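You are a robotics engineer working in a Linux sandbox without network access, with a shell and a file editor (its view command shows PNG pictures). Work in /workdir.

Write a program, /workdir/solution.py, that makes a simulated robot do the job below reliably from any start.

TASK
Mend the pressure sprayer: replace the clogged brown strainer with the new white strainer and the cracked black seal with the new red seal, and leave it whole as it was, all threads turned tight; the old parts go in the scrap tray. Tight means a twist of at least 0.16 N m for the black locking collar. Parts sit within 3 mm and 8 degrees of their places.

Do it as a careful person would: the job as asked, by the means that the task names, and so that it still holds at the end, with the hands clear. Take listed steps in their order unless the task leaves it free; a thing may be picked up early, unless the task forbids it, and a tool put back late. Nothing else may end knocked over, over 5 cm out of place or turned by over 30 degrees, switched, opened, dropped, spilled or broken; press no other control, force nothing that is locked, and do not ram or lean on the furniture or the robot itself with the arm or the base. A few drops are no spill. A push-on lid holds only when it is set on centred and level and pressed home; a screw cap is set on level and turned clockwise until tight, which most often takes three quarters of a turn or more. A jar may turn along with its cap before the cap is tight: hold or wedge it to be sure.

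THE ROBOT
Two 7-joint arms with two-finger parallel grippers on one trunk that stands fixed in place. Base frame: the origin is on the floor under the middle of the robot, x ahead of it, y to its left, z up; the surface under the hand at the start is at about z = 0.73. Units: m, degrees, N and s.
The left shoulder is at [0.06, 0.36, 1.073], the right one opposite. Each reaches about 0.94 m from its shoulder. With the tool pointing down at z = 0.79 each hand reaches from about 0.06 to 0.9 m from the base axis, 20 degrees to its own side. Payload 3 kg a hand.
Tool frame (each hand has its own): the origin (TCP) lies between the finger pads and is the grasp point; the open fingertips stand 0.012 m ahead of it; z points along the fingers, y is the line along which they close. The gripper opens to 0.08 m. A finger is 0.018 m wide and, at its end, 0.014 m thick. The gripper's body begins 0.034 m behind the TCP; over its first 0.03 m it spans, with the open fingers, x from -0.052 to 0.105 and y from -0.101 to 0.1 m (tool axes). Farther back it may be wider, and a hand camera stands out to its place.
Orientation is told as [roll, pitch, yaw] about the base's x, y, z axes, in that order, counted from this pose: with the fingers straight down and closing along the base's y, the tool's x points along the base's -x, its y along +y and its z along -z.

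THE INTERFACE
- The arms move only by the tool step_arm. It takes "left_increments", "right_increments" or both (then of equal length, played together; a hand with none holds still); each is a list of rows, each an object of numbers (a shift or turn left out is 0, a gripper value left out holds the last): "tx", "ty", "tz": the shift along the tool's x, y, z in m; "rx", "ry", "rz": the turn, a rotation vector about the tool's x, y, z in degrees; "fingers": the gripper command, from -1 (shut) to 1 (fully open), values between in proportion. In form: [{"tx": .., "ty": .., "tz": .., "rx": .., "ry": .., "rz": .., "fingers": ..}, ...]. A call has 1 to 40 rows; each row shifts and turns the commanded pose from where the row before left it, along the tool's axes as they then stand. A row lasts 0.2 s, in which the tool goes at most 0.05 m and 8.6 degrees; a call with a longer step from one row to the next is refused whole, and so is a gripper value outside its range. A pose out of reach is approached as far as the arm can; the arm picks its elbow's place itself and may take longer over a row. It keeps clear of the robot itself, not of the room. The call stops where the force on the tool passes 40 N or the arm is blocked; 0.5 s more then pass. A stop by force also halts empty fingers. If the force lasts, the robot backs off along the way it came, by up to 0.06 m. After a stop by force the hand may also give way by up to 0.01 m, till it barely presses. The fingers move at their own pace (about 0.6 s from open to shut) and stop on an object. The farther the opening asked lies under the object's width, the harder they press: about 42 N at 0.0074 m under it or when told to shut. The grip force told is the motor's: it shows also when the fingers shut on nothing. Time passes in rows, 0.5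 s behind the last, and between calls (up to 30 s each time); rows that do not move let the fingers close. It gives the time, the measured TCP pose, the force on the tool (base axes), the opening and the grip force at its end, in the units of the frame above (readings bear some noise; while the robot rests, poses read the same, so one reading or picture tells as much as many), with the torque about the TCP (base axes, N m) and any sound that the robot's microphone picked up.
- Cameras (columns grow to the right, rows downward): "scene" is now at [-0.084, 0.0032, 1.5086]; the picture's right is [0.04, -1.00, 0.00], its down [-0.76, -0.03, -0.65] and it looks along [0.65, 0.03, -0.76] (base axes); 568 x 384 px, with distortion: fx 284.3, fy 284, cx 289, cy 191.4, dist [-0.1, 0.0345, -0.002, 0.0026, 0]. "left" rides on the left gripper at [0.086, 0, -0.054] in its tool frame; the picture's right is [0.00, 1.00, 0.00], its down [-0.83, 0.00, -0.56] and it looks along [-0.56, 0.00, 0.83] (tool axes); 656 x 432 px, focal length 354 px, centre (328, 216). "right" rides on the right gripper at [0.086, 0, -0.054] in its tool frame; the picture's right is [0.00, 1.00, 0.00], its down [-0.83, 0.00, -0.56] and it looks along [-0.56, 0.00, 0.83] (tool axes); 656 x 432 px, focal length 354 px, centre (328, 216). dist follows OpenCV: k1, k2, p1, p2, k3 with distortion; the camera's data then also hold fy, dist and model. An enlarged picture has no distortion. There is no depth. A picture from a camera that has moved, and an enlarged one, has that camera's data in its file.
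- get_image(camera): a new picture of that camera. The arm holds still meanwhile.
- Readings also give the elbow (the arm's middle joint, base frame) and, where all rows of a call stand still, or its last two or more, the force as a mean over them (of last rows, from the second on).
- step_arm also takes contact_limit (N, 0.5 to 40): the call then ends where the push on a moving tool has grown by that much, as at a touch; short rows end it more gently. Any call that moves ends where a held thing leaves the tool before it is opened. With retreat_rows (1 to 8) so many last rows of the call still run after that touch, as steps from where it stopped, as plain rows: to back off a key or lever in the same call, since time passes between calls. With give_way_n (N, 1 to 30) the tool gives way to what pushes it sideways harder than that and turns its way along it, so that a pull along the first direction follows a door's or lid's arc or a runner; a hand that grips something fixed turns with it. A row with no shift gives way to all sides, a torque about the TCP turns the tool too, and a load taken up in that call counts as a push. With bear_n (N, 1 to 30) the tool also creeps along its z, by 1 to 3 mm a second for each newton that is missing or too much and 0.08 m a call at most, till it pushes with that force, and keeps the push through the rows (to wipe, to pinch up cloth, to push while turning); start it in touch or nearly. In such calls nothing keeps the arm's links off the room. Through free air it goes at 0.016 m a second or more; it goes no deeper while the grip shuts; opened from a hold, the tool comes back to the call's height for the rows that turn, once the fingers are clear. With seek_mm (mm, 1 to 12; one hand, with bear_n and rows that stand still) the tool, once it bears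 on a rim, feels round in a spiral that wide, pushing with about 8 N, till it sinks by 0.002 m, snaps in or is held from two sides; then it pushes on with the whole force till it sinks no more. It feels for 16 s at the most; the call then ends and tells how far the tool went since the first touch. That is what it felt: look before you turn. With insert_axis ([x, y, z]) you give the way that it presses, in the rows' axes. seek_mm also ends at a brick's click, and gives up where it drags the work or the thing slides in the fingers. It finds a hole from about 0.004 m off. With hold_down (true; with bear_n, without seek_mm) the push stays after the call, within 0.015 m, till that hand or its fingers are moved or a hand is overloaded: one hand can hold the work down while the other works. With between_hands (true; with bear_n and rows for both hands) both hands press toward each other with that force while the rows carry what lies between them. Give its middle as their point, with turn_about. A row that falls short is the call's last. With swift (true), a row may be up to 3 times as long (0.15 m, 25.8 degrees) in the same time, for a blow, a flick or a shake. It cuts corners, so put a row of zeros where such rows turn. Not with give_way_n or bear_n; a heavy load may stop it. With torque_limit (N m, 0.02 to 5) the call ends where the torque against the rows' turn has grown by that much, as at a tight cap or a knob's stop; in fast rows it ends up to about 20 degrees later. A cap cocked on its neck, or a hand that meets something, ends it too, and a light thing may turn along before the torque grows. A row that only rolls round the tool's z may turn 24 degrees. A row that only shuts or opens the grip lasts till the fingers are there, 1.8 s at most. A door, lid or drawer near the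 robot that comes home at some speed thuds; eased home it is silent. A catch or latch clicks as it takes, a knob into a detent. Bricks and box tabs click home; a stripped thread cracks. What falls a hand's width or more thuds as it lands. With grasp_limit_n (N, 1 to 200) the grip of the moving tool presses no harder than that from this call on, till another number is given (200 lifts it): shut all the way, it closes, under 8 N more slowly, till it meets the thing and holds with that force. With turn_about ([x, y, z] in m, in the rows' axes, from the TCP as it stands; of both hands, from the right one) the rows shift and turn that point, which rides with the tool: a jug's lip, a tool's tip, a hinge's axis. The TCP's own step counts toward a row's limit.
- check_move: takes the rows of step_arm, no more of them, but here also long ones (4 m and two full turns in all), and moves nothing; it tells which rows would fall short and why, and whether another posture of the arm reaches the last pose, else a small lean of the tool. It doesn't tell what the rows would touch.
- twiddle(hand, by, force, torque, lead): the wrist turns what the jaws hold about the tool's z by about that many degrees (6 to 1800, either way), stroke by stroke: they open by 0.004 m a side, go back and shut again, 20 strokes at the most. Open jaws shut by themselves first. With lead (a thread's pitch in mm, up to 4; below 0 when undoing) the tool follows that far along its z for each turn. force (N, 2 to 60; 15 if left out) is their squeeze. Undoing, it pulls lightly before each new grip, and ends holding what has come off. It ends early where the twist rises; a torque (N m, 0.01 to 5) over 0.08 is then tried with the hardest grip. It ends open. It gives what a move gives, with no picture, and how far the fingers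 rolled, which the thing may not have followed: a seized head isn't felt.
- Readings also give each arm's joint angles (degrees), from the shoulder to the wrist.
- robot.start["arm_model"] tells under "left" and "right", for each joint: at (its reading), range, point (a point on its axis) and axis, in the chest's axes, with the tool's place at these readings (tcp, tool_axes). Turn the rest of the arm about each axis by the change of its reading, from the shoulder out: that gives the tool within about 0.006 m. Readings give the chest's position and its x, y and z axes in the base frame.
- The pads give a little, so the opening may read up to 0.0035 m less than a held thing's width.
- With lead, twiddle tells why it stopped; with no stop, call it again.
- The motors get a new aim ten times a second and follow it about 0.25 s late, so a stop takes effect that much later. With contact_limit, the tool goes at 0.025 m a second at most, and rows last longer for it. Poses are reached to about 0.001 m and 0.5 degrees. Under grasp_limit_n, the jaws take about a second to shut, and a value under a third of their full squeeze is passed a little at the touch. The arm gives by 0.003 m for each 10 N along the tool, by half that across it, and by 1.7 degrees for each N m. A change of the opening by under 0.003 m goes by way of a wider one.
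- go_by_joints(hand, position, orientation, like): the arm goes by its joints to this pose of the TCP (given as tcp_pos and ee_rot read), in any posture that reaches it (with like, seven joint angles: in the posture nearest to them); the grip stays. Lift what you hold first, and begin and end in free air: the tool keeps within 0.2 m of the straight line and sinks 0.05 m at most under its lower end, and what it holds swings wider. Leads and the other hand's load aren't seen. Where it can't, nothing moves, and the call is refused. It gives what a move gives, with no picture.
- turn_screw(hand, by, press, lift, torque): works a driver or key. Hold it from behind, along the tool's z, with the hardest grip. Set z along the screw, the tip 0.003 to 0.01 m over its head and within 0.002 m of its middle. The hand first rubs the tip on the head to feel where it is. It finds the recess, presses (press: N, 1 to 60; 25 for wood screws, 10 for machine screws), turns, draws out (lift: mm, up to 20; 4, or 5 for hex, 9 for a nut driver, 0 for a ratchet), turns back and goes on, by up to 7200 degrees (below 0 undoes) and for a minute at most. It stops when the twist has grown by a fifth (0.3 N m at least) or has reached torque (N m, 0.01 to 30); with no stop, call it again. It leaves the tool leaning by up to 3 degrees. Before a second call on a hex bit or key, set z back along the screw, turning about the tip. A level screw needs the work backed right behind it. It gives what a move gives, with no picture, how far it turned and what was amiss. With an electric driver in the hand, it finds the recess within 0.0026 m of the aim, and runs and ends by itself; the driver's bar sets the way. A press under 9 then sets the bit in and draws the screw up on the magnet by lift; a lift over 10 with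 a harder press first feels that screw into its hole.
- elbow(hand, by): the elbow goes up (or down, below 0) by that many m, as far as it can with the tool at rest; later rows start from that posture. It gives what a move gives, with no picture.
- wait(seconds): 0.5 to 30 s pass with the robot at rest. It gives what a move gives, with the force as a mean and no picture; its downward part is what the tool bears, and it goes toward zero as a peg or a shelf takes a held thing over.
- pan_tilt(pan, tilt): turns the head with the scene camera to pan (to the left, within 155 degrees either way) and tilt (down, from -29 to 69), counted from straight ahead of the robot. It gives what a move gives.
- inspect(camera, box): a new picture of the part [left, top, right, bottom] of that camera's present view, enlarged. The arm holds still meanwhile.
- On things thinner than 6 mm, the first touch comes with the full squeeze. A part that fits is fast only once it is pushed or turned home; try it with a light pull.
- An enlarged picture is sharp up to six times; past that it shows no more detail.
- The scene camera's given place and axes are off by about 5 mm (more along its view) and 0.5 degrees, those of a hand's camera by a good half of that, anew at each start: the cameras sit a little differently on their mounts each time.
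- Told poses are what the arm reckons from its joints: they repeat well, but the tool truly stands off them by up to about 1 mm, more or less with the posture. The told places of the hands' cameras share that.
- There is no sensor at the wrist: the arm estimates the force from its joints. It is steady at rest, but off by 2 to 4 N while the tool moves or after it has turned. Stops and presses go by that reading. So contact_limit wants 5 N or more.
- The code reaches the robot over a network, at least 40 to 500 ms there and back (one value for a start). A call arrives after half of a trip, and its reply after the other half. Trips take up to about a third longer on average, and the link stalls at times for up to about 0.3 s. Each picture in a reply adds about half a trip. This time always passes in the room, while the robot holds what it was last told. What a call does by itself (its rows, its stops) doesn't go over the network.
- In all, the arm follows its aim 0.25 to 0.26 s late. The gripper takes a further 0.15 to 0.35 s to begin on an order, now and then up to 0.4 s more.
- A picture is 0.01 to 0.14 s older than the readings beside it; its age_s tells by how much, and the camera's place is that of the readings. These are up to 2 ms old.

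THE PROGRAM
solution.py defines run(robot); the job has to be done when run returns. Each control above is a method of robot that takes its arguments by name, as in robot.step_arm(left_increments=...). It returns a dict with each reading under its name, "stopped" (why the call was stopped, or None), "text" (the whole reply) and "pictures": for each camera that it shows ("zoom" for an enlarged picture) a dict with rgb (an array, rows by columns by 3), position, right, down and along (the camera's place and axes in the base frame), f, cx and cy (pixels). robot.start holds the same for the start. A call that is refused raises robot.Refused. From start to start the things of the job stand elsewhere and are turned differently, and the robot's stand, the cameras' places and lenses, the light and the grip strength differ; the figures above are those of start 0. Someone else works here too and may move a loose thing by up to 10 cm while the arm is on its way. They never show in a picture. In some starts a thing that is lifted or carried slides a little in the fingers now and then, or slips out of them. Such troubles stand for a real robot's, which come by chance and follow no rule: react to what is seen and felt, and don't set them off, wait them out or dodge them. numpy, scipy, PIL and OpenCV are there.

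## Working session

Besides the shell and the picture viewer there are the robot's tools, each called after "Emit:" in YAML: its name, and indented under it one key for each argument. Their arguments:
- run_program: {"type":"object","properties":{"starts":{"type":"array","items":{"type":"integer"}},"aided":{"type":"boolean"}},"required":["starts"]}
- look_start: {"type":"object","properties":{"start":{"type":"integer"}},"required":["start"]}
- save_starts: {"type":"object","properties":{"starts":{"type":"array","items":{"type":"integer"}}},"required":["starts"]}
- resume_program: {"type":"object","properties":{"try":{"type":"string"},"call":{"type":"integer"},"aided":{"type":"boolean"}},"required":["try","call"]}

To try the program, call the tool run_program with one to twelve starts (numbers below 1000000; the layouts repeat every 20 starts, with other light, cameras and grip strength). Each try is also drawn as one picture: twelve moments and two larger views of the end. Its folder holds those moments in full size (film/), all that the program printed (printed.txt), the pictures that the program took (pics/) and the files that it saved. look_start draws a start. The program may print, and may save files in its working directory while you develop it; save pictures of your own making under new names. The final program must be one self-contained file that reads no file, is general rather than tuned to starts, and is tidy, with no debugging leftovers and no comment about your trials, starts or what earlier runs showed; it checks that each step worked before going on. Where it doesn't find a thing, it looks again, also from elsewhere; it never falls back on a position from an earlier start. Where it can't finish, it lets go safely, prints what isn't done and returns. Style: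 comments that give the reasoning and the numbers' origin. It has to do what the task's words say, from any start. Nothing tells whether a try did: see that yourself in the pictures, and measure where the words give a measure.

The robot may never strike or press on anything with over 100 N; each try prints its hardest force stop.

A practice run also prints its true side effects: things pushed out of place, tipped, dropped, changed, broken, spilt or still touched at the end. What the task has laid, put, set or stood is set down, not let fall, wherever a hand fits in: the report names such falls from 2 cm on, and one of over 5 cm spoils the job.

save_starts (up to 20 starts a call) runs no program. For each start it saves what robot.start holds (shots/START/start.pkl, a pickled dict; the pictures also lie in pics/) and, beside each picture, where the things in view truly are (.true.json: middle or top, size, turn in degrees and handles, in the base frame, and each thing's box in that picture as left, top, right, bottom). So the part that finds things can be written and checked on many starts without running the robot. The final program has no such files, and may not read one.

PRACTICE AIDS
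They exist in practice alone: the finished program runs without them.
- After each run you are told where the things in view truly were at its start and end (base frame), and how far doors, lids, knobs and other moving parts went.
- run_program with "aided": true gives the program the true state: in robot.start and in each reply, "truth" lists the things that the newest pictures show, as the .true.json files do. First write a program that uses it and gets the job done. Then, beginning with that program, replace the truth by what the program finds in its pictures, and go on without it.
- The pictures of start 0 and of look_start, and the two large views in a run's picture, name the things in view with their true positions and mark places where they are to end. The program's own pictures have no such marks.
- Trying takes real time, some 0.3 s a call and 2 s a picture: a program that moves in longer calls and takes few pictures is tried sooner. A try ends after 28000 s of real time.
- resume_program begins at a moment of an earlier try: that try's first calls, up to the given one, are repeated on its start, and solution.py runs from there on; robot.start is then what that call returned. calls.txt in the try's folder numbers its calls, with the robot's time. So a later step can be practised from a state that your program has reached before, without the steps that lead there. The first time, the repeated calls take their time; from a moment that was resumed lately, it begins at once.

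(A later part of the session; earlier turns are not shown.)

```bash
cd /workdir && sed -n 1,420p src/f_job.py
```

```text
# ---------------------------------------------------------------------------- finding things

TABLE = 0.73                    # about; the calibration finds the true height
TRIES = 8                       # at any one step


class Scout:
    """Moves the hands about the work place and finds things with the cameras."""

    def __init__(self, robot, parts):
        self.head, self.left, self.right = Head(robot), Hand(robot, "left"), Hand(robot, "right")
        self.bench = Bench(Pose([0.5, 0, TABLE + BOARD_THICKNESS]), parts)
        self.setbacks = 0                   # in the present step

    def other(self, hand):
        return self.left if hand is self.right else self.right

    def nearer_hand(self, point):
        return min(self.left, self.right, key=lambda hand: apart(hand.shoulder, point))

    def may_take(self, hand, pose):
        """Whether a pose seems in reach, with hand and wrist (0.11 m in radius) off the wall and the parked hand."""
        other, body = self.other(hand), np.array([pose.at(-0.07), hand.wrist(pose)])
        parked = np.array([other.home.at(-0.12), other.wrist(other.home)])
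        return (hand.may_reach(pose) and pose.foot[0] > 0.2 and self.bench.board.to_local(body)[:, 1].min() > WALL + 0.15
                and np.linalg.norm(body - parked[:, None], axis=2).min() > 0.26
                and all(apart(body[1], place) > 0.04 for place in hand.barred))

    def clear_height(self, hand, pose, straight=False):
        """How high a pose must be to clear all things; going straight over the board, a load has only the sprayer to clear."""
        bench, level = self.bench, Pose(np.zeros(3), pose.axes)
        under = tallest = bench.board.foot[2] + TALLEST
        if straight and bench.on_board(pose.foot, -0.04):
            under = max([bench.neck.foot[2]] + [p.pose.foot[2] + p.shape.height for p in bench.stack()])
        fingers, body = (level.to_world(box_points(boxes, 1))[:, 2].min() for boxes in np.split(hand_boxes(WIDE_OPEN), [4]))
        load = hand.part.shape.lowest(level @ hand.grip) if hand.part else 0.0
        return max(under - min(load, fingers), tallest - body) + 0.02

    def reaches(self, hand, goal, room=None):
        """Whether the arm can come down to a pose without flipping its wrist, and with room for the forearm."""
        low = hand.posture(goal)
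        if low is None or room and room.clearance(hand.arm.forearm(low)) < Arm.RADIUS + 6 * MM:
            return False
        high = hand.posture(Pose(at_height(goal.foot, max(goal.foot[2], self.clear_height(hand, goal))), goal.axes))
        return high is not None and abs(high[4] - low[4]) < 60

    def transit(self, hand, goal):
        """Up, across and down. A load that keeps its attitude is carried straight, low and slowly."""
        straight = hand.part is not None and angle(hand.aim.up, goal.up) < 30
        height = max(self.clear_height(hand, pose, straight) for pose in (hand.aim, goal))
        risen, above = (Pose(at_height(pose.foot, max(pose.foot[2], height)), pose.axes) for pose in (hand.aim, goal))
        if straight:
            hand.go(risen, above, goal, pace=0.025)
        else:
            hand.go(risen)
            hand.fly(above)
            hand.go(goal)

    def park(self, hand):
        if np.linalg.norm(hand.aim.foot - hand.home.foot) > 0.02:
            self.transit(hand, hand.home)

    def travel(self, hand, goal):
        self.park(self.other(hand))
        self.transit(hand, goal)

    def look_down(self, hand, point, aside=np.zeros(3)):
        """Aim the hand's camera at a point from 0.45 m over the board, as near to `aside` of it as the arm gets."""
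        place = at_height(point + aside, self.bench.board.foot[2] + 0.45)
        for short in np.arange(0, 1, 0.1):
            eye = place + short * at_height(hand.shoulder + [0.42, -0.2 * hand.side, 0] - place, 0)
            # The camera looks 34 degrees off the tool's axis, so the tool leans nearly as far the other way.
            attitudes = [swing(-UP, point - eye) @ tool_axes(yaw) @ spin(Y, 30) for yaw in range(0, 360, 15)]
            poses = [Pose(eye - axes @ hand.mount.foot, axes) for axes in attitudes]
            poses = [pose for pose in poses if angle(pose.up, -UP) < 36 and self.may_take(hand, pose)]
            for pose in sorted(poses, key=hand.roll_to):
                if self.reaches(hand, pose):
                    self.travel(hand, pose)
                    return

    def survey(self, hand, centre, without=None):
        """The free room around a point. Each view leaves shadows and glare, so it takes three, or nine on a second try."""
        views, sides = [], [(0.09, 180), (0.09, 300), (0.09, 60)]
        for distance, side in sides + [(0.25, side) for side in range(90, 450, 60) if self.setbacks]:
            self.look_down(hand, centre, distance * spin(UP, side) @ X)
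            views.append(hand.look(centre, WHOLE))
            hand.green = views[-1].green = self.bench.green_in(views[-1])
        return Room(self.bench, views, centre, without)

    def find_sprayer(self):
        """Find the sprayer by its yellow knob; the true one, unlike its pictures, has the board around it."""
        bench, rise = self.bench, NECK_HEIGHT + HEAD_SEAT
        for pan in (None, 30, -30):
            if pan:
                self.head.turn(pan, 48)
            view = self.head.look(self.head.whole.on_plane(self.head.whole.centre, TABLE)[0], 1.0)
            _, _, sizes, middles = cv2.connectedComponentsWithStats(np.uint8(view.mask("yellow")))
            found = []
            for knob in view.on_plane(middles[1:][sizes[1:, 4] > 10], bench.board.foot[2] + rise + 0.068):
                guess = Pose(at_height(knob, bench.board.foot[2] + rise))
                score, head = best_match([view], HEAD, [guess], lattice((0.02, 0.02, 0), 2 * MM), 2 * MM)
                boards = [Pose(head.at(-rise), spin(UP, yaw)) for yaw in range(-45, 46)]
                framed, board = best_match([view], BOARD, boards, lattice((9 * MM, 9 * MM, 0), 3 * MM), 3 * MM)
                found.append((score + framed, head, board))
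            for _, head, board in best_first(found)[:3]:
                close = self.head.look(head.to_world(HEAD.middle), 0.2)
                score, head = best_match([close], HEAD, [head], lattice((6 * MM, 6 * MM, 0), MM), MM)
                if score > 0.35:
                    board = Fit([view], BOARD, board, 5 * MM, (0, 0, 2), reach=4 * MM).pose
                    bench.board = Pose(head.at(-rise), board.axes)
                    self.head.green = bench.green_in(view)
                    bench.see_leaflet(view)
                    return
        raise Trouble("the sprayer was not found")

    def calibrate(self, hand):
        """Find how the hand's camera truly sits, and give the sprayer's head as this arm reckons it.

        Half a turn of the hand shows the error across the tool, a lean that along it, and a far
        view that of the camera's axes.
        """
        head = self.bench.neck.shifted(UP * HEAD_SEAT)
        yaw = hand.bearing(head.foot)
        sights = []
        for turn, lean, place in ((0, 0, (0.05, 0, -0.17)), (0, 0, (0, 0, -0.075)),
                                  (180, 0, (0, 0, -0.075)), (60, -38, (0, 0, -0.095))):
            middle = head.to_world(HEAD.middle)
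            axes = tool_axes(yaw - hand.side * (turn - 20)) @ spin(Y, lean)
            self.travel(hand, Pose(middle + axes @ place, axes))
            view = hand.look(middle, 0.11 if sights else 0.16)
            reach = 0.014 if sights else 0.04
            shifts = lattice((reach, reach, 0.01), 2 * MM) @ view.camera.axes.T
            fit = Fit([view], HEAD, best_match([view], HEAD, [head], shifts, 1.2 * MM)[1], 0.01, 0)
            if fit.share < 0.4:
                raise Mishap(f"the {hand.name} camera does not see the sprayer")
            if not sights:
                head = fit.pose
                hand.green = self.bench.green_in(hand.look(middle, WHOLE))
            sure = np.linalg.inv(np.linalg.inv(fit.weight) + np.eye(3) * (0.2 * MM) ** 2)     # with the arm's own noise
            sights.append((hand.pose, view.camera.to_local(fit.pose.to_world(HEAD.middle)), np.linalg.cholesky(sure).T))

        def mount(x):
            return hand.mount @ Pose(x[:3], Rotation.from_rotvec(x[3:6]).as_matrix())

        def misses(x):
            seen = [weight @ ((tool @ mount(x)).to_world(point) - x[6:]) for tool, point, weight in sights]
            return np.concatenate(seen + [x[:3] / (4 * MM), x[3:6] / np.radians(0.25)])      # the mount's stated errors

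        x = least_squares(misses, np.r_[np.zeros(6), head.to_world(HEAD.middle)], x_scale=MM).x
        if np.abs(misses(x)).max() > 8:
            raise Mishap(f"the {hand.name} camera's views of the sprayer disagree")
        hand.mount = mount(x)
        return x[6:] - HEAD.middle

    def get_bearings(self):
        """Find the sprayer, and make both arms agree on where it is."""
        self.park(self.left)
        self.park(self.right)
        self.find_sprayer()
        self.left.arm.wall = self.right.arm.wall = self.bench.board.foot[1] + WALL
        main = self.nearer_hand(self.bench.neck.foot)
        second = self.calibrate(self.other(main))
        self.bench.board.foot = second - UP * (NECK_HEIGHT + HEAD_SEAT)
        difference = self.calibrate(main) - second
        self.bench.board.foot += difference
        self.other(main).offset += difference
        self.other(main).aim = self.other(main).aim.shifted(difference)

    def find_tray(self):
        """Find the tray from above: where it was, or else over either half of the board."""
        bench, hand = self.bench, self.nearer_hand(self.bench.neck.foot)
        halves = [bench.board.to_world(np.array([x, y, 0])) for x in (-0.05, 0.05) for y in (-0.18, 0.18)]
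        for place in ([bench.tray.foot] if bench.tray else []) + halves:
            self.look_down(hand, place)
            if bench.see_tray(hand.look(place, 0.3 if bench.tray else 0.45)):
                return
        raise Trouble("the scrap tray was not found")

    def guesses(self, part):
        """Where a part may be: where it was or fell, where the scene camera has it, then where the hands see it."""
        bench, doubtful = self.bench, []
        last, part.pose = part.pose, None
        if last:
            yield last
        if part.lost_at is not None:
            yield Pose(at_height(part.lost_at, bench.floor(part.lost_at)))
        for camera, x, y in ([(self.head, 0.05, y) for y in (-0.25, 0.25)]
                             + [(None, x, y) for x in (0.13, -0.1) for y in (-0.05, -0.35, 0.25)]):
            place = bench.board.to_world(np.array([x, y, 0]))
            if camera:
                self.park(self.left)
                self.park(self.right)
                view = camera.look(place, 0.46)
            else:
                hand = self.nearer_hand(place)
                self.look_down(hand, place)
                view = hand.look(place, WHOLE)
            view.green = bench.green_in(view)
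            for attitudes in (part.attitudes[:1], part.attitudes[1:]):
                found = bench.spot(view, part, attitudes)
                yield from [pose for score, pose in found[:3] if score > 0.5]
                doubtful += found
        yield from [pose for score, pose in best_first(doubtful)[:25] if score > 0.25]

    def look_for(self, hand, part, guess):
        """A part's pose at or around a guess, or None. Two views have to agree on it.

        From above little hides it; from the side, past the tank rather than over it, its tilt shows.
        """
        bench, middle = self.bench, guess.to_world(part.shape.middle)

        def shown(view, near, reach):       # among the clutter, other things match by up to 0.45
            return recognise([view], part, near, reach, (10, 20), bench.solids(), either_end=True, least=0.5)

        self.look_down(hand, middle)
        above = hand.look(middle, 0.24)
        seen = shown(above, guess, (0.02, 0.02, 0))
        for _, near in [] if seen else bench.spot(above, part, part.attitudes)[:3]:
            seen = seen or shown(above, near, (4 * MM, 4 * MM, 0))
        if not seen:
            return None
        middle = seen.to_world(part.shape.middle)
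        aside = 0.24 * unit(np.cross(UP, middle - bench.neck.foot))
        aside *= np.sign(aside @ (hand.shoulder - middle))
        for turn in (0, 180, 90, 270):
            self.look_down(hand, middle, spin(UP, turn) @ aside)
            side = hand.look(middle, 0.15)
            pose = shown(side, seen, (6 * MM, 6 * MM, 0.012))
            if pose:
                depths = np.arange(-15, 16)[:, None] * MM * unit(middle - side.camera.foot)
                _, pose = best_match([above, side], part.shape, [pose], depths, MM, bench.solids())
                fit = Fit([above, side], part.shape, pose, 3 * MM, 3, bench.solids(), grade=0.4 * MM)
                if fit.share > 0.6:
                    return fit.pose
        return None

    def find(self, part):
        """Find a loose part; gives the hand that saw it."""
        tried = []
        for guess in self.guesses(part):
            middle = guess.to_world(part.shape.middle)
            if all(np.linalg.norm(middle - place) > 0.03 for place in tried):
                tried.append(middle)
                hand = self.nearer_hand(middle)
                part.pose = self.look_for(hand, part, guess)
                if part.pose:
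                    return hand
        raise Mishap(f"the {part.name} was not found")


# ---------------------------------------------------------------------------- handling parts

class Handler(Scout):
    """Picks parts up, passes them from hand to hand and puts them down."""

    def choose(self, hand, room, options, suits):
        """The best of options (cost, tool pose, points in the tool's axes, ...) that the arm reaches.

        Clearance counts up to 15 mm, less the cost; 2 mm is the least that the survey can vouch for.
        After setbacks chance has a say, so that what went wrong is not just done again.
        """
        ranked, chance = [], np.random.default_rng(self.setbacks)
        for option in options:
            cost, pose, points = option[:3]
            clearance = min(room.clearance(pose.to_world(points)), room.clearance(hand.wrist(pose)[None]) - Arm.RADIUS)
            if clearance > 2 * MM and self.may_take(hand, pose):
                cost += MM * (0.01 * hand.twist(pose) + max(self.setbacks - 1, 0) * chance.random())
                ranked.append((min(clearance, 15 * MM) - cost, option))
        ranked = (option for _, option in best_first(ranked) if suits(option))
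        return next((o for o in itertools.islice(ranked, 300) if self.reaches(hand, o[1], room)), None)

    def grasps(self, part):
        """The ways to take a loose part, as (cost, tool pose, the hand's points, radius held, opening)."""
        up = part.pose.up
        frame = Pose(part.pose.foot, swing(UP, up) @ spin(UP, np.degrees(np.arctan2(up[1], up[0]))))     # y is level
        grips = [(0.25 * MM * abs(lean) + 0.8 * abs(off), top_grip(part.deep, lean).shifted(X * off), part.bands[-1])
                 for lean in range(-25, 26, 5) for off in (-4 * MM, 0, 4 * MM)]
        grips += [(10 * MM, grip_at(height, lean), band) for band in part.bands for lean in range(0, 360, 10)
                  for height in np.linspace(*band[:2], 2 * round((band[1] - band[0]) / 0.014) + 1)[1::2]]
        # In a tight place the fingers open less, or come askew to a lying part and turn it as they close.
        openings = [(9 * MM, 0), (4 * MM, 0)] + [(0.55 * MM * abs(a), a) for a in (-40, -20, 20, 40) if abs(up[2]) < 0.5]
        skin = frame.to_world(part.skin)
        for turned, (cost, grip, (low, high, radius)) in itertools.product(turnings(frame), grips):
            square = turned @ grip
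            tilt = angle(square.up, -UP)
            for play, skew in openings if tilt < 58 else ():
                pose, width = square.turned(spin(UP, skew), square.foot), opening(radius, play)
                points = pose.to_world(np.vstack([hand_points(width), hand_points(2 * radius)]))
                rise = max(0.0, (self.bench.floor(points) - points[:, 2]).max() + 2 * MM)
                pose = pose.shifted(UP * rise)
                # Raised off the floor, the pads still have to lie on 4 mm of the part's widest line.
                line = pose.to_local(frame.at(np.arange(low + MM / 2, high, MM)[:, None]))
                on_pads = np.abs(line[:, ::2] - [0, FINGERTIP - PAD]).max(axis=1) < PAD - MM / 2
                if on_pads.sum() >= 4 and box_distance(hand_boxes(width), pose.to_local(skin)) > 3 * MM:
                    awkward = rise + 0.1 * MM * tilt + abs(play - 9 * MM) + 8 * MM * self.bench.roofed(points)
                    yield cost + awkward, pose, hand_points(width), radius, width

    def way_out(self, room, part, pose, width):
        """A shift from a grasp to the open sky, along which the hand can come in and leave with the part; or None."""
        skin, points = part.pose.to_world(part.skin), pose.to_world(hand_points(width))
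        load, touching = (pose @ gripped(pose, part.pose)).to_world(part.skin), min(room.clearance(skin), 0) - MM
        ways = [UP, -pose.up] + [spin(UP, side) @ unit([2, 0, 1]) for side in range(0, 360, 20)]
        for length, way in itertools.product((0.045, 0.08, 0.12), ways):
            if not self.bench.roofed(np.vstack([load, points]) + length * way) and all(
                    room.clearance(points + shift) > MM and room.clearance(load + shift) > touching
                    and box_distance(hand_boxes(width), pose.to_local(skin - shift)) > MM
                    for shift in np.arange(length, 0, -0.01)[:, None] * way):
                return length * way
        return None

    def meetings(self, giver, part, grip, radius):
        """Poses (giver's, taker's) in which the other hand can take a part by its top, the easiest first."""
        taker, giving = self.other(giver), grip.inverse()
        points = giving.to_world(np.vstack([hand_points(2 * radius), hand_points(opening(radius))]))
        boxes = np.vstack([hand_boxes(2 * part.rim)[:4], hand_boxes(opening(part.rim))])
        takes = turnings(top_grip(part.deep, 0))
        takes = [(min(box_distance(boxes, take.to_local(points)), 0.01), take) for take in takes]

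        def strain(hand, pose):         # 1 is about the limit; easiest is to point half down, half at the other hand
            return max(angle(pose.up, [0.2, -hand.side, -1]) / 55, hand.twist(pose) / 140)

        # Between the shoulders and over the board, high enough for a hand on its side to clear all things.
        place = np.array([max(self.bench.neck.foot[0] - 0.08, 0.45), 0, self.bench.board.foot[2] + TALLEST + 0.1])
        found = []
        for tilt, aside, roll in itertools.product(range(0, 91, 15), (-25, 0, 25), range(0, 360, 15)):
            axes = spin(UP, aside) @ spin(X, -taker.side * tilt) @ spin(UP, roll)
            pose = Pose(place - axes @ part.shape.middle, axes)
            effort = strain(giver, pose @ giving)
            for gap, take in takes if effort < 1 else ():
                if gap > 3 * MM and strain(taker, pose @ take) < 1:
                    found.append((effort ** 2 + strain(taker, pose @ take) ** 2 - 50 * gap, pose @ giving, pose @ take))
        return [pair for _, *pair in sorted(found, key=lambda item: item[0])]

    def plan_grasp(self, part, room, to_fit):
        """The hand, its pose, the radius held and the opening.

        A part to be fitted is taken by its top, or else so as to suit a handover, or else anyhow.
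        """
        nearer, grasps = self.nearer_hand(part.pose.foot), list(self.grasps(part))
        for choosy, hand in itertools.product((True, False) if to_fit else (False,), (nearer, self.other(nearer))):
            def suits(option):
                _, pose, _, radius, width = option
                grip = pose.inverse() @ part.pose
                return (self.way_out(room, part, pose, width) is not None
                        and (not choosy or from_top(grip) or self.meetings(hand, part, grip, radius)))
            choice = self.choose(hand, room, grasps, suits)
            if choice:
                return hand, choice[1], *choice[3:]
        raise Mishap(f"no hand can get at the {part.name}")

    def pick_up(self, part, to_fit):
        """Find a loose part and take it; gives the hand that holds it."""
        hand = self.find(part)
        room = self.survey(hand, part.pose.to_world(part.shape.middle), part)
        for _ in range(4):
            hand, pose, radius, width = self.plan_grasp(part, room, to_fit)
            way = self.way_out(room, part, pose, width)
            hand.open(width)
            self.travel(hand, pose.shifted(way))
            try:
                self.take(hand, part, pose, unit(way), radius)
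            finally:
                hand.go(Pose(pose.foot + way, hand.aim.axes), pace=0.025)
            if hand.part:
                return hand
        raise Mishap(f"the {part.name} does not lie still")

    def take(self, hand, part, pose, way, radius):
        """Close in on a part and grip it, unless a last look from close by calls for a new plan."""
        planned, width = part.pose, hand.width
        hand.go(pose.shifted(way * 0.045), pace=0.015)
        close = hand.look(planned.to_world(part.shape.middle), part.shape.height + 0.07)
        seen = recognise([close], part, planned, [8 * MM] * 3, (8, 16), self.bench.solids(part), either_end=True)
        if not seen:
            raise Mishap(f"the {part.name} is no longer where it was")
        part.pose = seen
        held_at = UP * planned.to_local(pose.foot)[2]
        correction = seen.to_world(held_at) - planned.to_world(held_at)
        if np.linalg.norm(correction) > 5 * MM or angle(seen.up, planned.up) > 4:
            return
        pose = pose.turned(swing(planned.up, seen.up), pose.foot).shifted(np.maximum(correction, [-1, -1, -MM]))
        hand.go(pose.shifted(way * 0.04))
        if hand.feel(-way * 0.04, slow=0) > 4 * MM or not hand.shut(radius):
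            hand.open(width)
            raise Mishap(f"the fingers did not close on the {part.name}")
        hand.hold(part, seen)

    def hand_over(self, giver):
        """Let the other hand take the held part by its top; gives that hand, or None if they cannot meet."""
        taker, part = self.other(giver), giver.part
        for give, take in self.meetings(giver, part, giver.grip, giver.held_width / 2)[:60:3]:
            ready = take.shifted(-take.up * 0.1)
            if self.reaches(giver, give) and self.reaches(taker, ready) and self.reaches(taker, take):
                break
        else:
            return None
        self.travel(giver, give)
        taker.open(opening(part.rim))
        taker.fly(ready)
        taker.go(take.shifted(-take.up * 0.04))
        planned = give @ giver.grip
        view = taker.look(planned.to_world(part.shape.middle), part.shape.height + 0.06)
        giver.rest()
        view.blinds += [(giver.pose, low, high) for low, high in hand_boxes(giver.width)]
        seen = recognise([view], part, planned, [0.01] * 3, (8, 16)) or planned
        take = Pose(seen.foot, swing(planned.up, seen.up) @ planned.axes) @ planned.inverse() @ take
        taker.go(take.shifted(-take.up * 0.03))
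        taken = taker.feel(take.up * 0.03, slow=0) < 4 * MM and taker.shut(part.rim)
        if taken:
            giver.release()
            taker.hold(part, seen)
        else:
            taker.open(opening(part.rim))
        free = giver if taken else taker
        free.go(free.aim.shifted(-free.aim.up * 0.09))
        free.fly(free.home)
        return taker if taken else None

    def look_at_grip(self, hand):
        """A view of the held part and of what is just under it."""
```

```bash
cd /workdir && sed -n 420,816p src/f_job.py
```

```text
        """A view of the held part and of what is just under it."""
        shape, held = hand.part.shape, hand.aim @ hand.grip
        view = hand.look(held.at(0.6 * shape.height - 0.015), 0.095 + 0.3 * shape.height)
        hand.check_grip(view)
        return view

    def put_down(self, hand, room, spots):
        """Set the held part down on the freest of the spots, as it lay or stood."""
        part = hand.part
        points = np.vstack([hand_points(round(hand.width + 14 * MM, 3)), hand.grip.to_world(part.skin)])
        poses = [hand.resting(spin(UP, turn) @ hand.aim.axes, np.zeros(3)) for turn in range(0, 360, 15)]
        options = [(cost, pose.shifted(spot), points, spot) for cost, spot in spots for pose in poses]
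        choice = self.choose(hand, room, options, lambda option: not self.bench.roofed(option[1].to_world(points)))
        if not choice:
            raise Trouble(f"there is no room to put the {part.name} down")
        _, pose, _, spot = choice
        self.travel(hand, pose.shifted(UP * 0.035))         # over the tray's rim, should that have been moved
        self.look_at_grip(hand)
        if self.bench.in_tray(spot):
            hiding = self.bench.solids() + [(part.shape, hand.pose @ hand.grip)]
            fit = Fit([hand.look(spot, WHOLE)], TRAY, self.bench.tray, 2 * MM, (0, 0, 2), hiding, grade=0.6 * MM)
            if fit.count > 20 and fit.share < 0.25:
                raise Mishap("the tray is no longer where it was")
        hand.go(hand.resting(hand.aim.axes, spot + UP * 0.03))
        if hand.feel(-UP * 0.032, limit=7) > 8 * MM:
            hand.go(hand.aim.shifted(UP * 0.02))
            raise Mishap(f"something is in the way of the {part.name}")
        hand.release()
        hand.go(hand.aim.shifted(UP * 0.04), pace=0.015)

    def set_aside(self, hand, room=None):
        """Put the held part on a free place on the hand's own side of the board."""
        middle = self.side_of_board(hand)
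        spots = middle + lattice((0.15, 0.09, 0), 0.02)
        spots = spots[self.bench.on_board(spots, 0.045) & ~self.bench.in_tray(spots)]
        self.put_down(hand, room or self.survey(hand, middle), [(0.02 * apart(s, middle), s) for s in spots])

    def side_of_board(self, hand):
        return self.bench.board.to_world(np.array([-0.05, 0.235 * hand.side, 0]))

    def lower_into(self, hand, mouth, pose, others, seat, hover):
        """Lower the held part along the axis of a thing (shape `mouth` at `pose`) until its foot is at height `seat`.

        Both are measured in one picture, so what error the camera still has drops out.
        """
        part, axes = hand.part, tool_axes(hand.bearing(pose.foot))
        self.travel(hand, hand.resting(axes, pose.at(mouth.height + hover)))
        for gap in (hover, 6 * MM):
            hand.go(hand.resting(axes, pose.at(mouth.height + gap)))
            view = self.look_at_grip(hand)
            hiding = others + [(part.shape, hand.pose @ hand.grip)]
            # The rims are rings within rings, so a search can land a ring off; the expected place competes with it.
            _, found = best_match([view], mouth, [pose], lattice((6 * MM, 6 * MM, 0), MM), 0.7 * MM, hiding)
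            fits = [Fit([view], mouth, guess, (MM, MM, 0.3 * MM), 0, hiding) for guess in (pose, found)]
            fit = fits[1] if fits[1].share > fits[0].share + 0.1 else fits[0]
            if fit.share > 0.4:
                pose = fit.pose
            elif gap == hover:
                self.set_aside(hand)
                raise Mishap(f"the place for the {part.name} is not in sight")
        start = hand.resting(axes, pose.at(mouth.height + 3 * MM))
        if not self.peck(hand, start, pose.foot[2] + mouth.height + 4 * MM - seat):
            hand.go(start.shifted(UP * hover), pace=0.015)
            raise Mishap(f"the {part.name} did not go in")
        hand.release()

    @staticmethod
    def peck(hand, start, depth):
        """Go down by `depth`; False if the part will not.

        The play is about as small as the servos' error, 0.5 mm. Where the part catches, it is
        lifted off and tried a little to one side. Fingertips that reach under its rim land first,
        a few mm early; it then sinks home by itself.
        """
        height, bottom = start.foot[2], start.foot[2] - depth
        for nudge in [0 * X] + [0.8 * MM * spin(UP, side) @ X for side in (0, 120, 240, 60, 180, 300)]:
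            hand.go(Pose(at_height(start.foot + nudge, height), start.axes))
            entry = min(9 * MM, height - bottom)
            hand.feel(-UP * entry, slow=entry)
            if not hand.stopped and hand.aim.foot[2] > bottom + MM:
                hand.feel(UP * (bottom - hand.aim.foot[2]), slow=8 * MM)
            if hand.pose.foot[2] < bottom + 10 * MM:
                return True
            height = hand.pose.foot[2] + 4 * MM
        return False


def from_top(grip):
    """Whether a part is held so nearly along its axis that the hand can fit it."""
    return angle(grip.up, -UP) < 26


# ---------------------------------------------------------------------------- the job

class Job(Handler):
    """The repair, step by step. Each step looks at how things stand first, so it can be tried again."""

    STROKE = 270                # degrees: what the last joint gives with a margin
    TIGHT = 0.45                # N m: the 0.16 asked for, and twice the reading's noise of 0.15
    DRIFT = 0.006               # N m: so much the torque reading may change with each degree that the wrist rolls

    def __init__(self, robot):
        self.old_strainer, self.new_strainer = strainer("old strainer", "brown"), strainer("new strainer", "white")
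        self.old_seal, self.new_seal = seal("old seal", "black"), seal("new seal", "red")
        self.pump, self.collar = pump(), collar()
        self.order = [self.new_strainer, self.new_seal, self.pump, self.collar]
        super().__init__(robot, [self.old_strainer, self.old_seal] + self.order)

    def steps(self):
        return [("find the sprayer", self.find_whole_sprayer),
                ("take off the collar", self.take_off_collar),
                ("take out the pump", self.take_out_pump),
                ("scrap the old seal", lambda: self.scrap(self.old_seal)),
                ("scrap the old strainer", lambda: self.scrap(self.old_strainer)),
                ("fit the new strainer", lambda: self.install(self.new_strainer)),
                ("fit the new seal", lambda: self.install(self.new_seal)),
                ("put back the pump", lambda: self.install(self.pump)),
                ("put back the collar", lambda: self.install(self.collar)),
                ("tighten the collar", self.tighten),
                ("check the scrap tray", self.check_tray)]

    @property
    def main(self):
        """The hand that works at the sprayer."""
        return self.nearer_hand(self.bench.neck.foot)

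    def holder(self, part):
        return next((hand for hand in (self.left, self.right) if hand.part is part), None)

    def find_whole_sprayer(self):
        self.get_bearings()
        for part in (self.old_strainer, self.old_seal, self.pump, self.collar):
            part.pose = self.bench.seat(part)

    def hover(self, hand, top):
        """Bring the hand to 45 mm over the top of the sprayer."""
        pose = Pose(top + UP * 0.045, tool_axes(hand.bearing(top)))
        if apart(hand.aim.foot, top) < 0.01:
            hand.go(Pose(at_height(hand.aim.foot, pose.foot[2]), hand.aim.axes), pose, pace=0.02)
        else:
            self.travel(hand, pose)

    def see_on_tank(self, hand, part, rise=0.0):
        """Look whether a part sits on the tank, well or badly; the hand stays over it."""
        bench = self.bench
        guess = bench.seat(part).shifted(UP * rise)
        top = guess.at(part.shape.height)
        self.hover(hand, top)
        view = hand.look(top - UP * 0.015, 0.11)
        others = bench.solids(part)
        seen = recognise([view], part, guess.shifted(UP * 2 * MM), (4 * MM, 4 * MM, 8 * MM), (8,), others)
        if seen:
            # One view leaves the depth open by some 2 mm; so if the proper place explains it as well, that is taken.
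            free = Fit([view], part.shape, seen, MM, 1, others, reach=MM)
            proper = Fit([view], part.shape, guess, (MM, MM, 0.2 * MM), 0, others)
            if proper.score + proper.share > free.score + free.share - 0.18:
                seen = proper.pose
        if seen or part in bench.stack():
            part.pose = seen
        return seen is not None

    def top_of_tank(self):
        """The uppermost thing on the tank, as (shape, upright pose, what may hide it)."""
        bench, stack = self.bench, self.bench.stack()
        if not stack:
            return NECK, bench.neck, []
        shape = stack[-1].shape
        return shape, Pose(stack[-1].pose.at(shape.height) - UP * shape.height), bench.solids(stack[-1])

    def lift_off(self, hand, part):
        """Take the part that the hand has just seen on the tank straight up and off it."""
        top = part.pose.at(part.shape.height)
        pose = Pose(top - UP * (part.shape.height - part.shallow - FINGERTIP), hand.aim.axes)
        hand.open(opening(part.rim))
        hand.go(pose.shifted(UP * 0.03))
        if hand.feel(-UP * 0.03, slow=0) > 3 * MM or not hand.shut(part.rim):
            hand.open(opening(part.rim))
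            raise Mishap(f"the fingers did not close on the {part.name}")
        hand.hold(part, part.pose)
        shape, under, others = self.top_of_tank()
        hand.go(pose.shifted(UP * (under.foot[2] + shape.height + 0.025 - (pose @ hand.grip).foot[2])), pace=0.012)
        view = self.look_at_grip(hand)
        if Fit([view], shape, under, MM, 1, others + [(part.shape, hand.pose @ hand.grip)]).share < 0.25:
            hand.feel(pose.foot - hand.aim.foot)
            hand.release()
            raise Mishap(f"what was under the {part.name} came along with it")

    def collar_rise(self, hand):
        """How far the collar stands over its tight place, seen from between the open fingers."""
        part = self.collar
        view = hand.look(part.pose.at(0.025), 0.11)
        guess, others = Pose(part.pose.foot), self.bench.solids(part)
        _, guess = best_match([view], COLLAR, [guess], lattice((2 * MM, 2 * MM, 5 * MM), MM), 0.7 * MM, others)
        fit = Fit([view], COLLAR, guess, (MM, MM, 2 * MM), 1, others)
        if fit.share < 0.4:
            raise Mishap("the collar is not in sight")
        part.pose = fit.pose
        return part.pose.foot[2] - self.bench.seat(part).foot[2]

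    def wind_back(self, hand, way):
        """Open the fingers around the collar and roll back for a stroke; `way` is 1 to undo, -1 to tighten.

        The pump's knob is under the palm, so the hand stays 2 mm higher than where they would touch.
        """
        lowest = at_height(self.collar.pose.at(COLLAR.height), self.bench.seat(self.pump).foot[2] + PUMP.height - PALM + 2 * MM)
        hand.open(opening(self.collar.rim))
        above = lowest + UP * 4 * MM
        upright, back = tool_axes(hand.angles(hand.aim)[2]), tool_axes(hand.easy_yaw(above) - way * self.STROKE / 2)
        hand.go(Pose(at_height(above, hand.aim.foot[2]), upright), Pose(above, upright), Pose(above, back), pace=0.015, roll=23)
        return Pose(lowest, hand.aim.axes)

    def turn_collar(self, hand, start, degrees, travel, **options):
        """Grip the collar and turn it, following the thread by `travel`; False if the turn was stopped."""
        hand.go(start, pace=2 * MM)
        if not hand.shut(self.collar.rim, squeeze=35):
            raise Mishap("the fingers did not close on the collar")
        return hand.move(start.turned(spin(UP, degrees), start.foot).shifted(UP * travel), **options)

    def comes_off(self, hand):
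        """Lift the gripped collar, or put it back if the tank comes along.

        The tank is too light to be felt, so its shoulder is compared from picture to picture. From
        17 mm up a collar that slips is out of the fingers before it can catch its thread again.
        """
        start, neck = hand.aim, self.bench.neck.foot
        before, rises = hand.look(neck, WHOLE), np.arange(-2, 19) * MM
        points = self.bench.board.to_world(np.vstack([lattice((0.055, 0.055, 0), MM), lattice((0.01, 0.11, 0), MM)]))
        points += UP * FIXTURES[0, 1, 2]
        for lift in UP * np.c_[[7, 17]] * MM:
            hand.go(start.shifted(lift), pace=4 * MM)
            after, hiding = hand.look(neck, WHOLE), [(HEAD, self.collar.pose), (HEAD, self.collar.pose.shifted(lift))]
            shown = points[before.sees(points, hiding) & after.sees(points, hiding) & after.sees(points + lift, hiding)]
            was = sample(before.log, before.project(shown))
            changes = [np.std(sample(after.log, after.project(shown + UP * rise)) - was) for rise in rises]
            if rises[np.argmin(changes)] > 3 * MM:
                hand.feel(-lift)
                return False
        hand.hold(self.collar, self.collar.pose.shifted(lift))
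        return True

    def unscrew(self, hand):
        """Undo the collar; ends holding it, lifted clear of its thread."""
        for _ in range(10):
            start = self.wind_back(hand, 1)
            needed = (THREAD - self.collar_rise(hand)) / PITCH * 360
            degrees = np.clip(needed + 130, 90, self.STROKE)        # 130 to spare: the height is good to a third of a turn
            limit = self.TIGHT + self.DRIFT * np.clip(needed + 40, 0, degrees)
            self.turn_collar(hand, start, degrees, PITCH * degrees / 360, roll=14, torque_limit=float(limit))
            self.collar.pose = self.collar.pose.shifted(hand.aim.foot - start.foot)
            if hand.roll_to(start) < 40:
                # A collar that has only just caught its thread jams backward; a little forward frees it.
                self.turn_collar(hand, self.wind_back(hand, -1).shifted(UP * MM), -60, -PITCH / 6, torque_limit=1.0)
            elif degrees > needed + 60 and self.comes_off(hand):
                return
        raise Trouble("the collar does not come off")

    def take_off_collar(self):
        hand, room = self.main, None
        if not hand.part:
            if not self.see_on_tank(hand, self.collar, THREAD / 2):
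                return          # it has slipped and lies somewhere; it is looked for when it is needed
            room = self.survey(hand, self.side_of_board(hand))
            self.travel(hand, Pose(self.collar.pose.at(0.09), tool_axes(hand.bearing(self.collar.pose.foot))))
            self.unscrew(hand)
            hand.go(hand.aim.shifted(UP * 0.06), pace=0.012)        # straight up off the pump
        self.set_aside(hand, room)

    def take_out_pump(self):
        hand = self.main
        if not hand.part:
            if not self.see_on_tank(hand, self.pump):
                return
            self.lift_off(hand, self.pump)
        self.lower_into(hand, STAND, self.bench.stand, [], self.bench.stand.foot[2], 0.025)

    def scrap(self, part):
        """Take an old part off the tank, or from where it has fallen, and set it down in the tray."""
        bench, hand = self.bench, self.holder(part)
        self.find_tray()
        room = self.survey(hand or self.main, bench.tray.foot)
        may_be_on_tank = part in bench.stack() or not (part.pose or self.new_strainer.handled)
        if not hand and may_be_on_tank and self.see_on_tank(self.main, part):
            hand = self.main
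            self.lift_off(hand, part)
        if not hand and self.setbacks > 2 and self.is_scrapped(part):
            return              # it has slipped into the tray, where no hand gets at it
        hand = hand or self.pick_up(part, to_fit=False)
        # The seal goes a little toward one end, which leaves the other to the strainer.
        places = lattice((0.051, 0.021, 0), 0.01) + UP * TRAY_BOXES[0, 1, 2]
        wanted = X * (-0.02 if part is self.old_seal else 0.04)
        self.put_down(hand, room, [(0.05 * apart(place, wanted), bench.tray.to_world(place)) for place in places])
        if not self.is_scrapped(part):
            raise Mishap(f"the {part.name} is not in the tray")

    def is_scrapped(self, part):
        """Look whether an old part lies in the tray."""
        bench, seen = self.bench, None
        self.find_tray()
        if part.pose:
            view = self.main.look(part.pose.to_world(part.shape.middle), 0.16)
            seen = recognise([view], part, part.pose, (6 * MM, 6 * MM, 0), (8,), bench.solids(part))
        if not seen:
            self.find(part)
        return bench.in_tray(part.pose.to_world(part.skin)).all()

    def check_tray(self):
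        for part in (self.old_seal, self.old_strainer):
            if self.holder(part) or not self.is_scrapped(part):
                self.scrap(part)

    def install(self, part):
        """Put a part on the tank, the collar on top of its thread, and see that it sits right."""
        hand, rise = self.holder(part), THREAD if part is self.collar else 0.0
        if part.handled and not hand:
            if self.see_on_tank(self.main, part, rise):
                if self.sits(part, rise):
                    return
                hand = self.main
                self.lift_off(hand, part)
            elif part is not self.order[0] and self.find(part) and part.pose.foot[2] < self.bench.neck.foot[2]:
                self.install(self.order[self.order.index(part) - 1])       # its fall may have knocked that one off
        hand = hand or self.pick_up(part, to_fit=True)
        part.handled = True
        if not from_top(hand.grip):
            taker = self.hand_over(hand)
            if not taker:
                self.set_aside(hand)
                raise Mishap(f"the {part.name} could not be taken by its top")
            hand = taker
        # The collar hides more of what is under it, so it is measured from higher up.
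        hover = 0.045 if part is self.collar else 0.025
        self.lower_into(hand, *self.top_of_tank(), self.bench.seat(part).foot[2] + rise, hover)
        if not (self.see_on_tank(hand, part, rise) and self.sits(part, rise)):
            raise Mishap(f"the {part.name} does not sit right")

    def sits(self, part, rise):
        """Whether a part was seen in its place; a seal that rides on its spigot stands 2 mm high and leans 4 degrees."""
        miss = part.pose.at(part.shape.height) - self.bench.seat(part).at(part.shape.height + rise)
        return np.hypot(*miss[:2]) < 3 * MM and miss[2] < 1.5 * MM and angle(part.pose.up, UP) < 2.5

    def tighten(self):
        """Screw the collar down until, at its tight height, it stops a fresh turn at once.

        Long strokes end 75 degrees short of the thread's end, as judged by the collar's height.
        The rest goes in short, slow ones, over which the torque reading has little room to drift.
        """
        hand, tight, short = self.main, False, 45
        self.hover(hand, self.collar.pose.at(COLLAR.height))
        for _ in range(14):
            lowest = self.wind_back(hand, -1)
            rise = self.collar_rise(hand)
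            if tight and rise < 1.2 * MM:
                return
            degrees = float(np.clip(rise / PITCH * 360 - 75, short, self.STROKE))
            travel = np.clip(rise, 0, PITCH * degrees / 360)
            self.turn_collar(hand, lowest.shifted(UP * travel), -degrees, -travel, roll=12 if degrees > short else 4,
                             torque_limit=self.TIGHT + self.DRIFT * (degrees - short))
            tight = "torque" in hand.stopped and hand.roll_to(lowest) < 15
            self.collar.pose = self.collar.pose.shifted(-UP * travel)
        raise Trouble("the collar does not get tight")

    def attempt(self, step):
        """Do a step, again after each mishap."""
        for self.setbacks in range(TRIES):
            try:
                return step()
            except Mishap as mishap:
                print(f"Setback: {mishap}.")
        raise Trouble(f"{TRIES} tries went wrong")

    def clear_hands(self):
        """Put down what is still held, and take both hands away from the work."""
        for hand in (self.left, self.right):
            with contextlib.suppress(Mishap, Trouble):
                if hand.part:
                    self.set_aside(hand)
            with contextlib.suppress(Mishap):
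                if hand.part:
                    hand.feel(UP * (self.bench.board.foot[2] - hand.aim.foot[2]))
                    hand.release()
            if hand.width < WIDE_OPEN - 0.01:
                hand.open(hand.width + 14 * MM)
            with contextlib.suppress(Mishap):
                self.park(hand)


def run(robot):
    job = Job(robot)
    steps = job.steps()
    try:
        while steps:
            job.attempt(steps[0][1])
            steps.pop(0)
        print("The sprayer is mended and the old parts are in the scrap tray.")
    except (Trouble, robot.Refused) as trouble:
        print(f"Stopped: {trouble}. Not done: {', '.join(name for name, _ in steps)}.")
    job.clear_hands()
```

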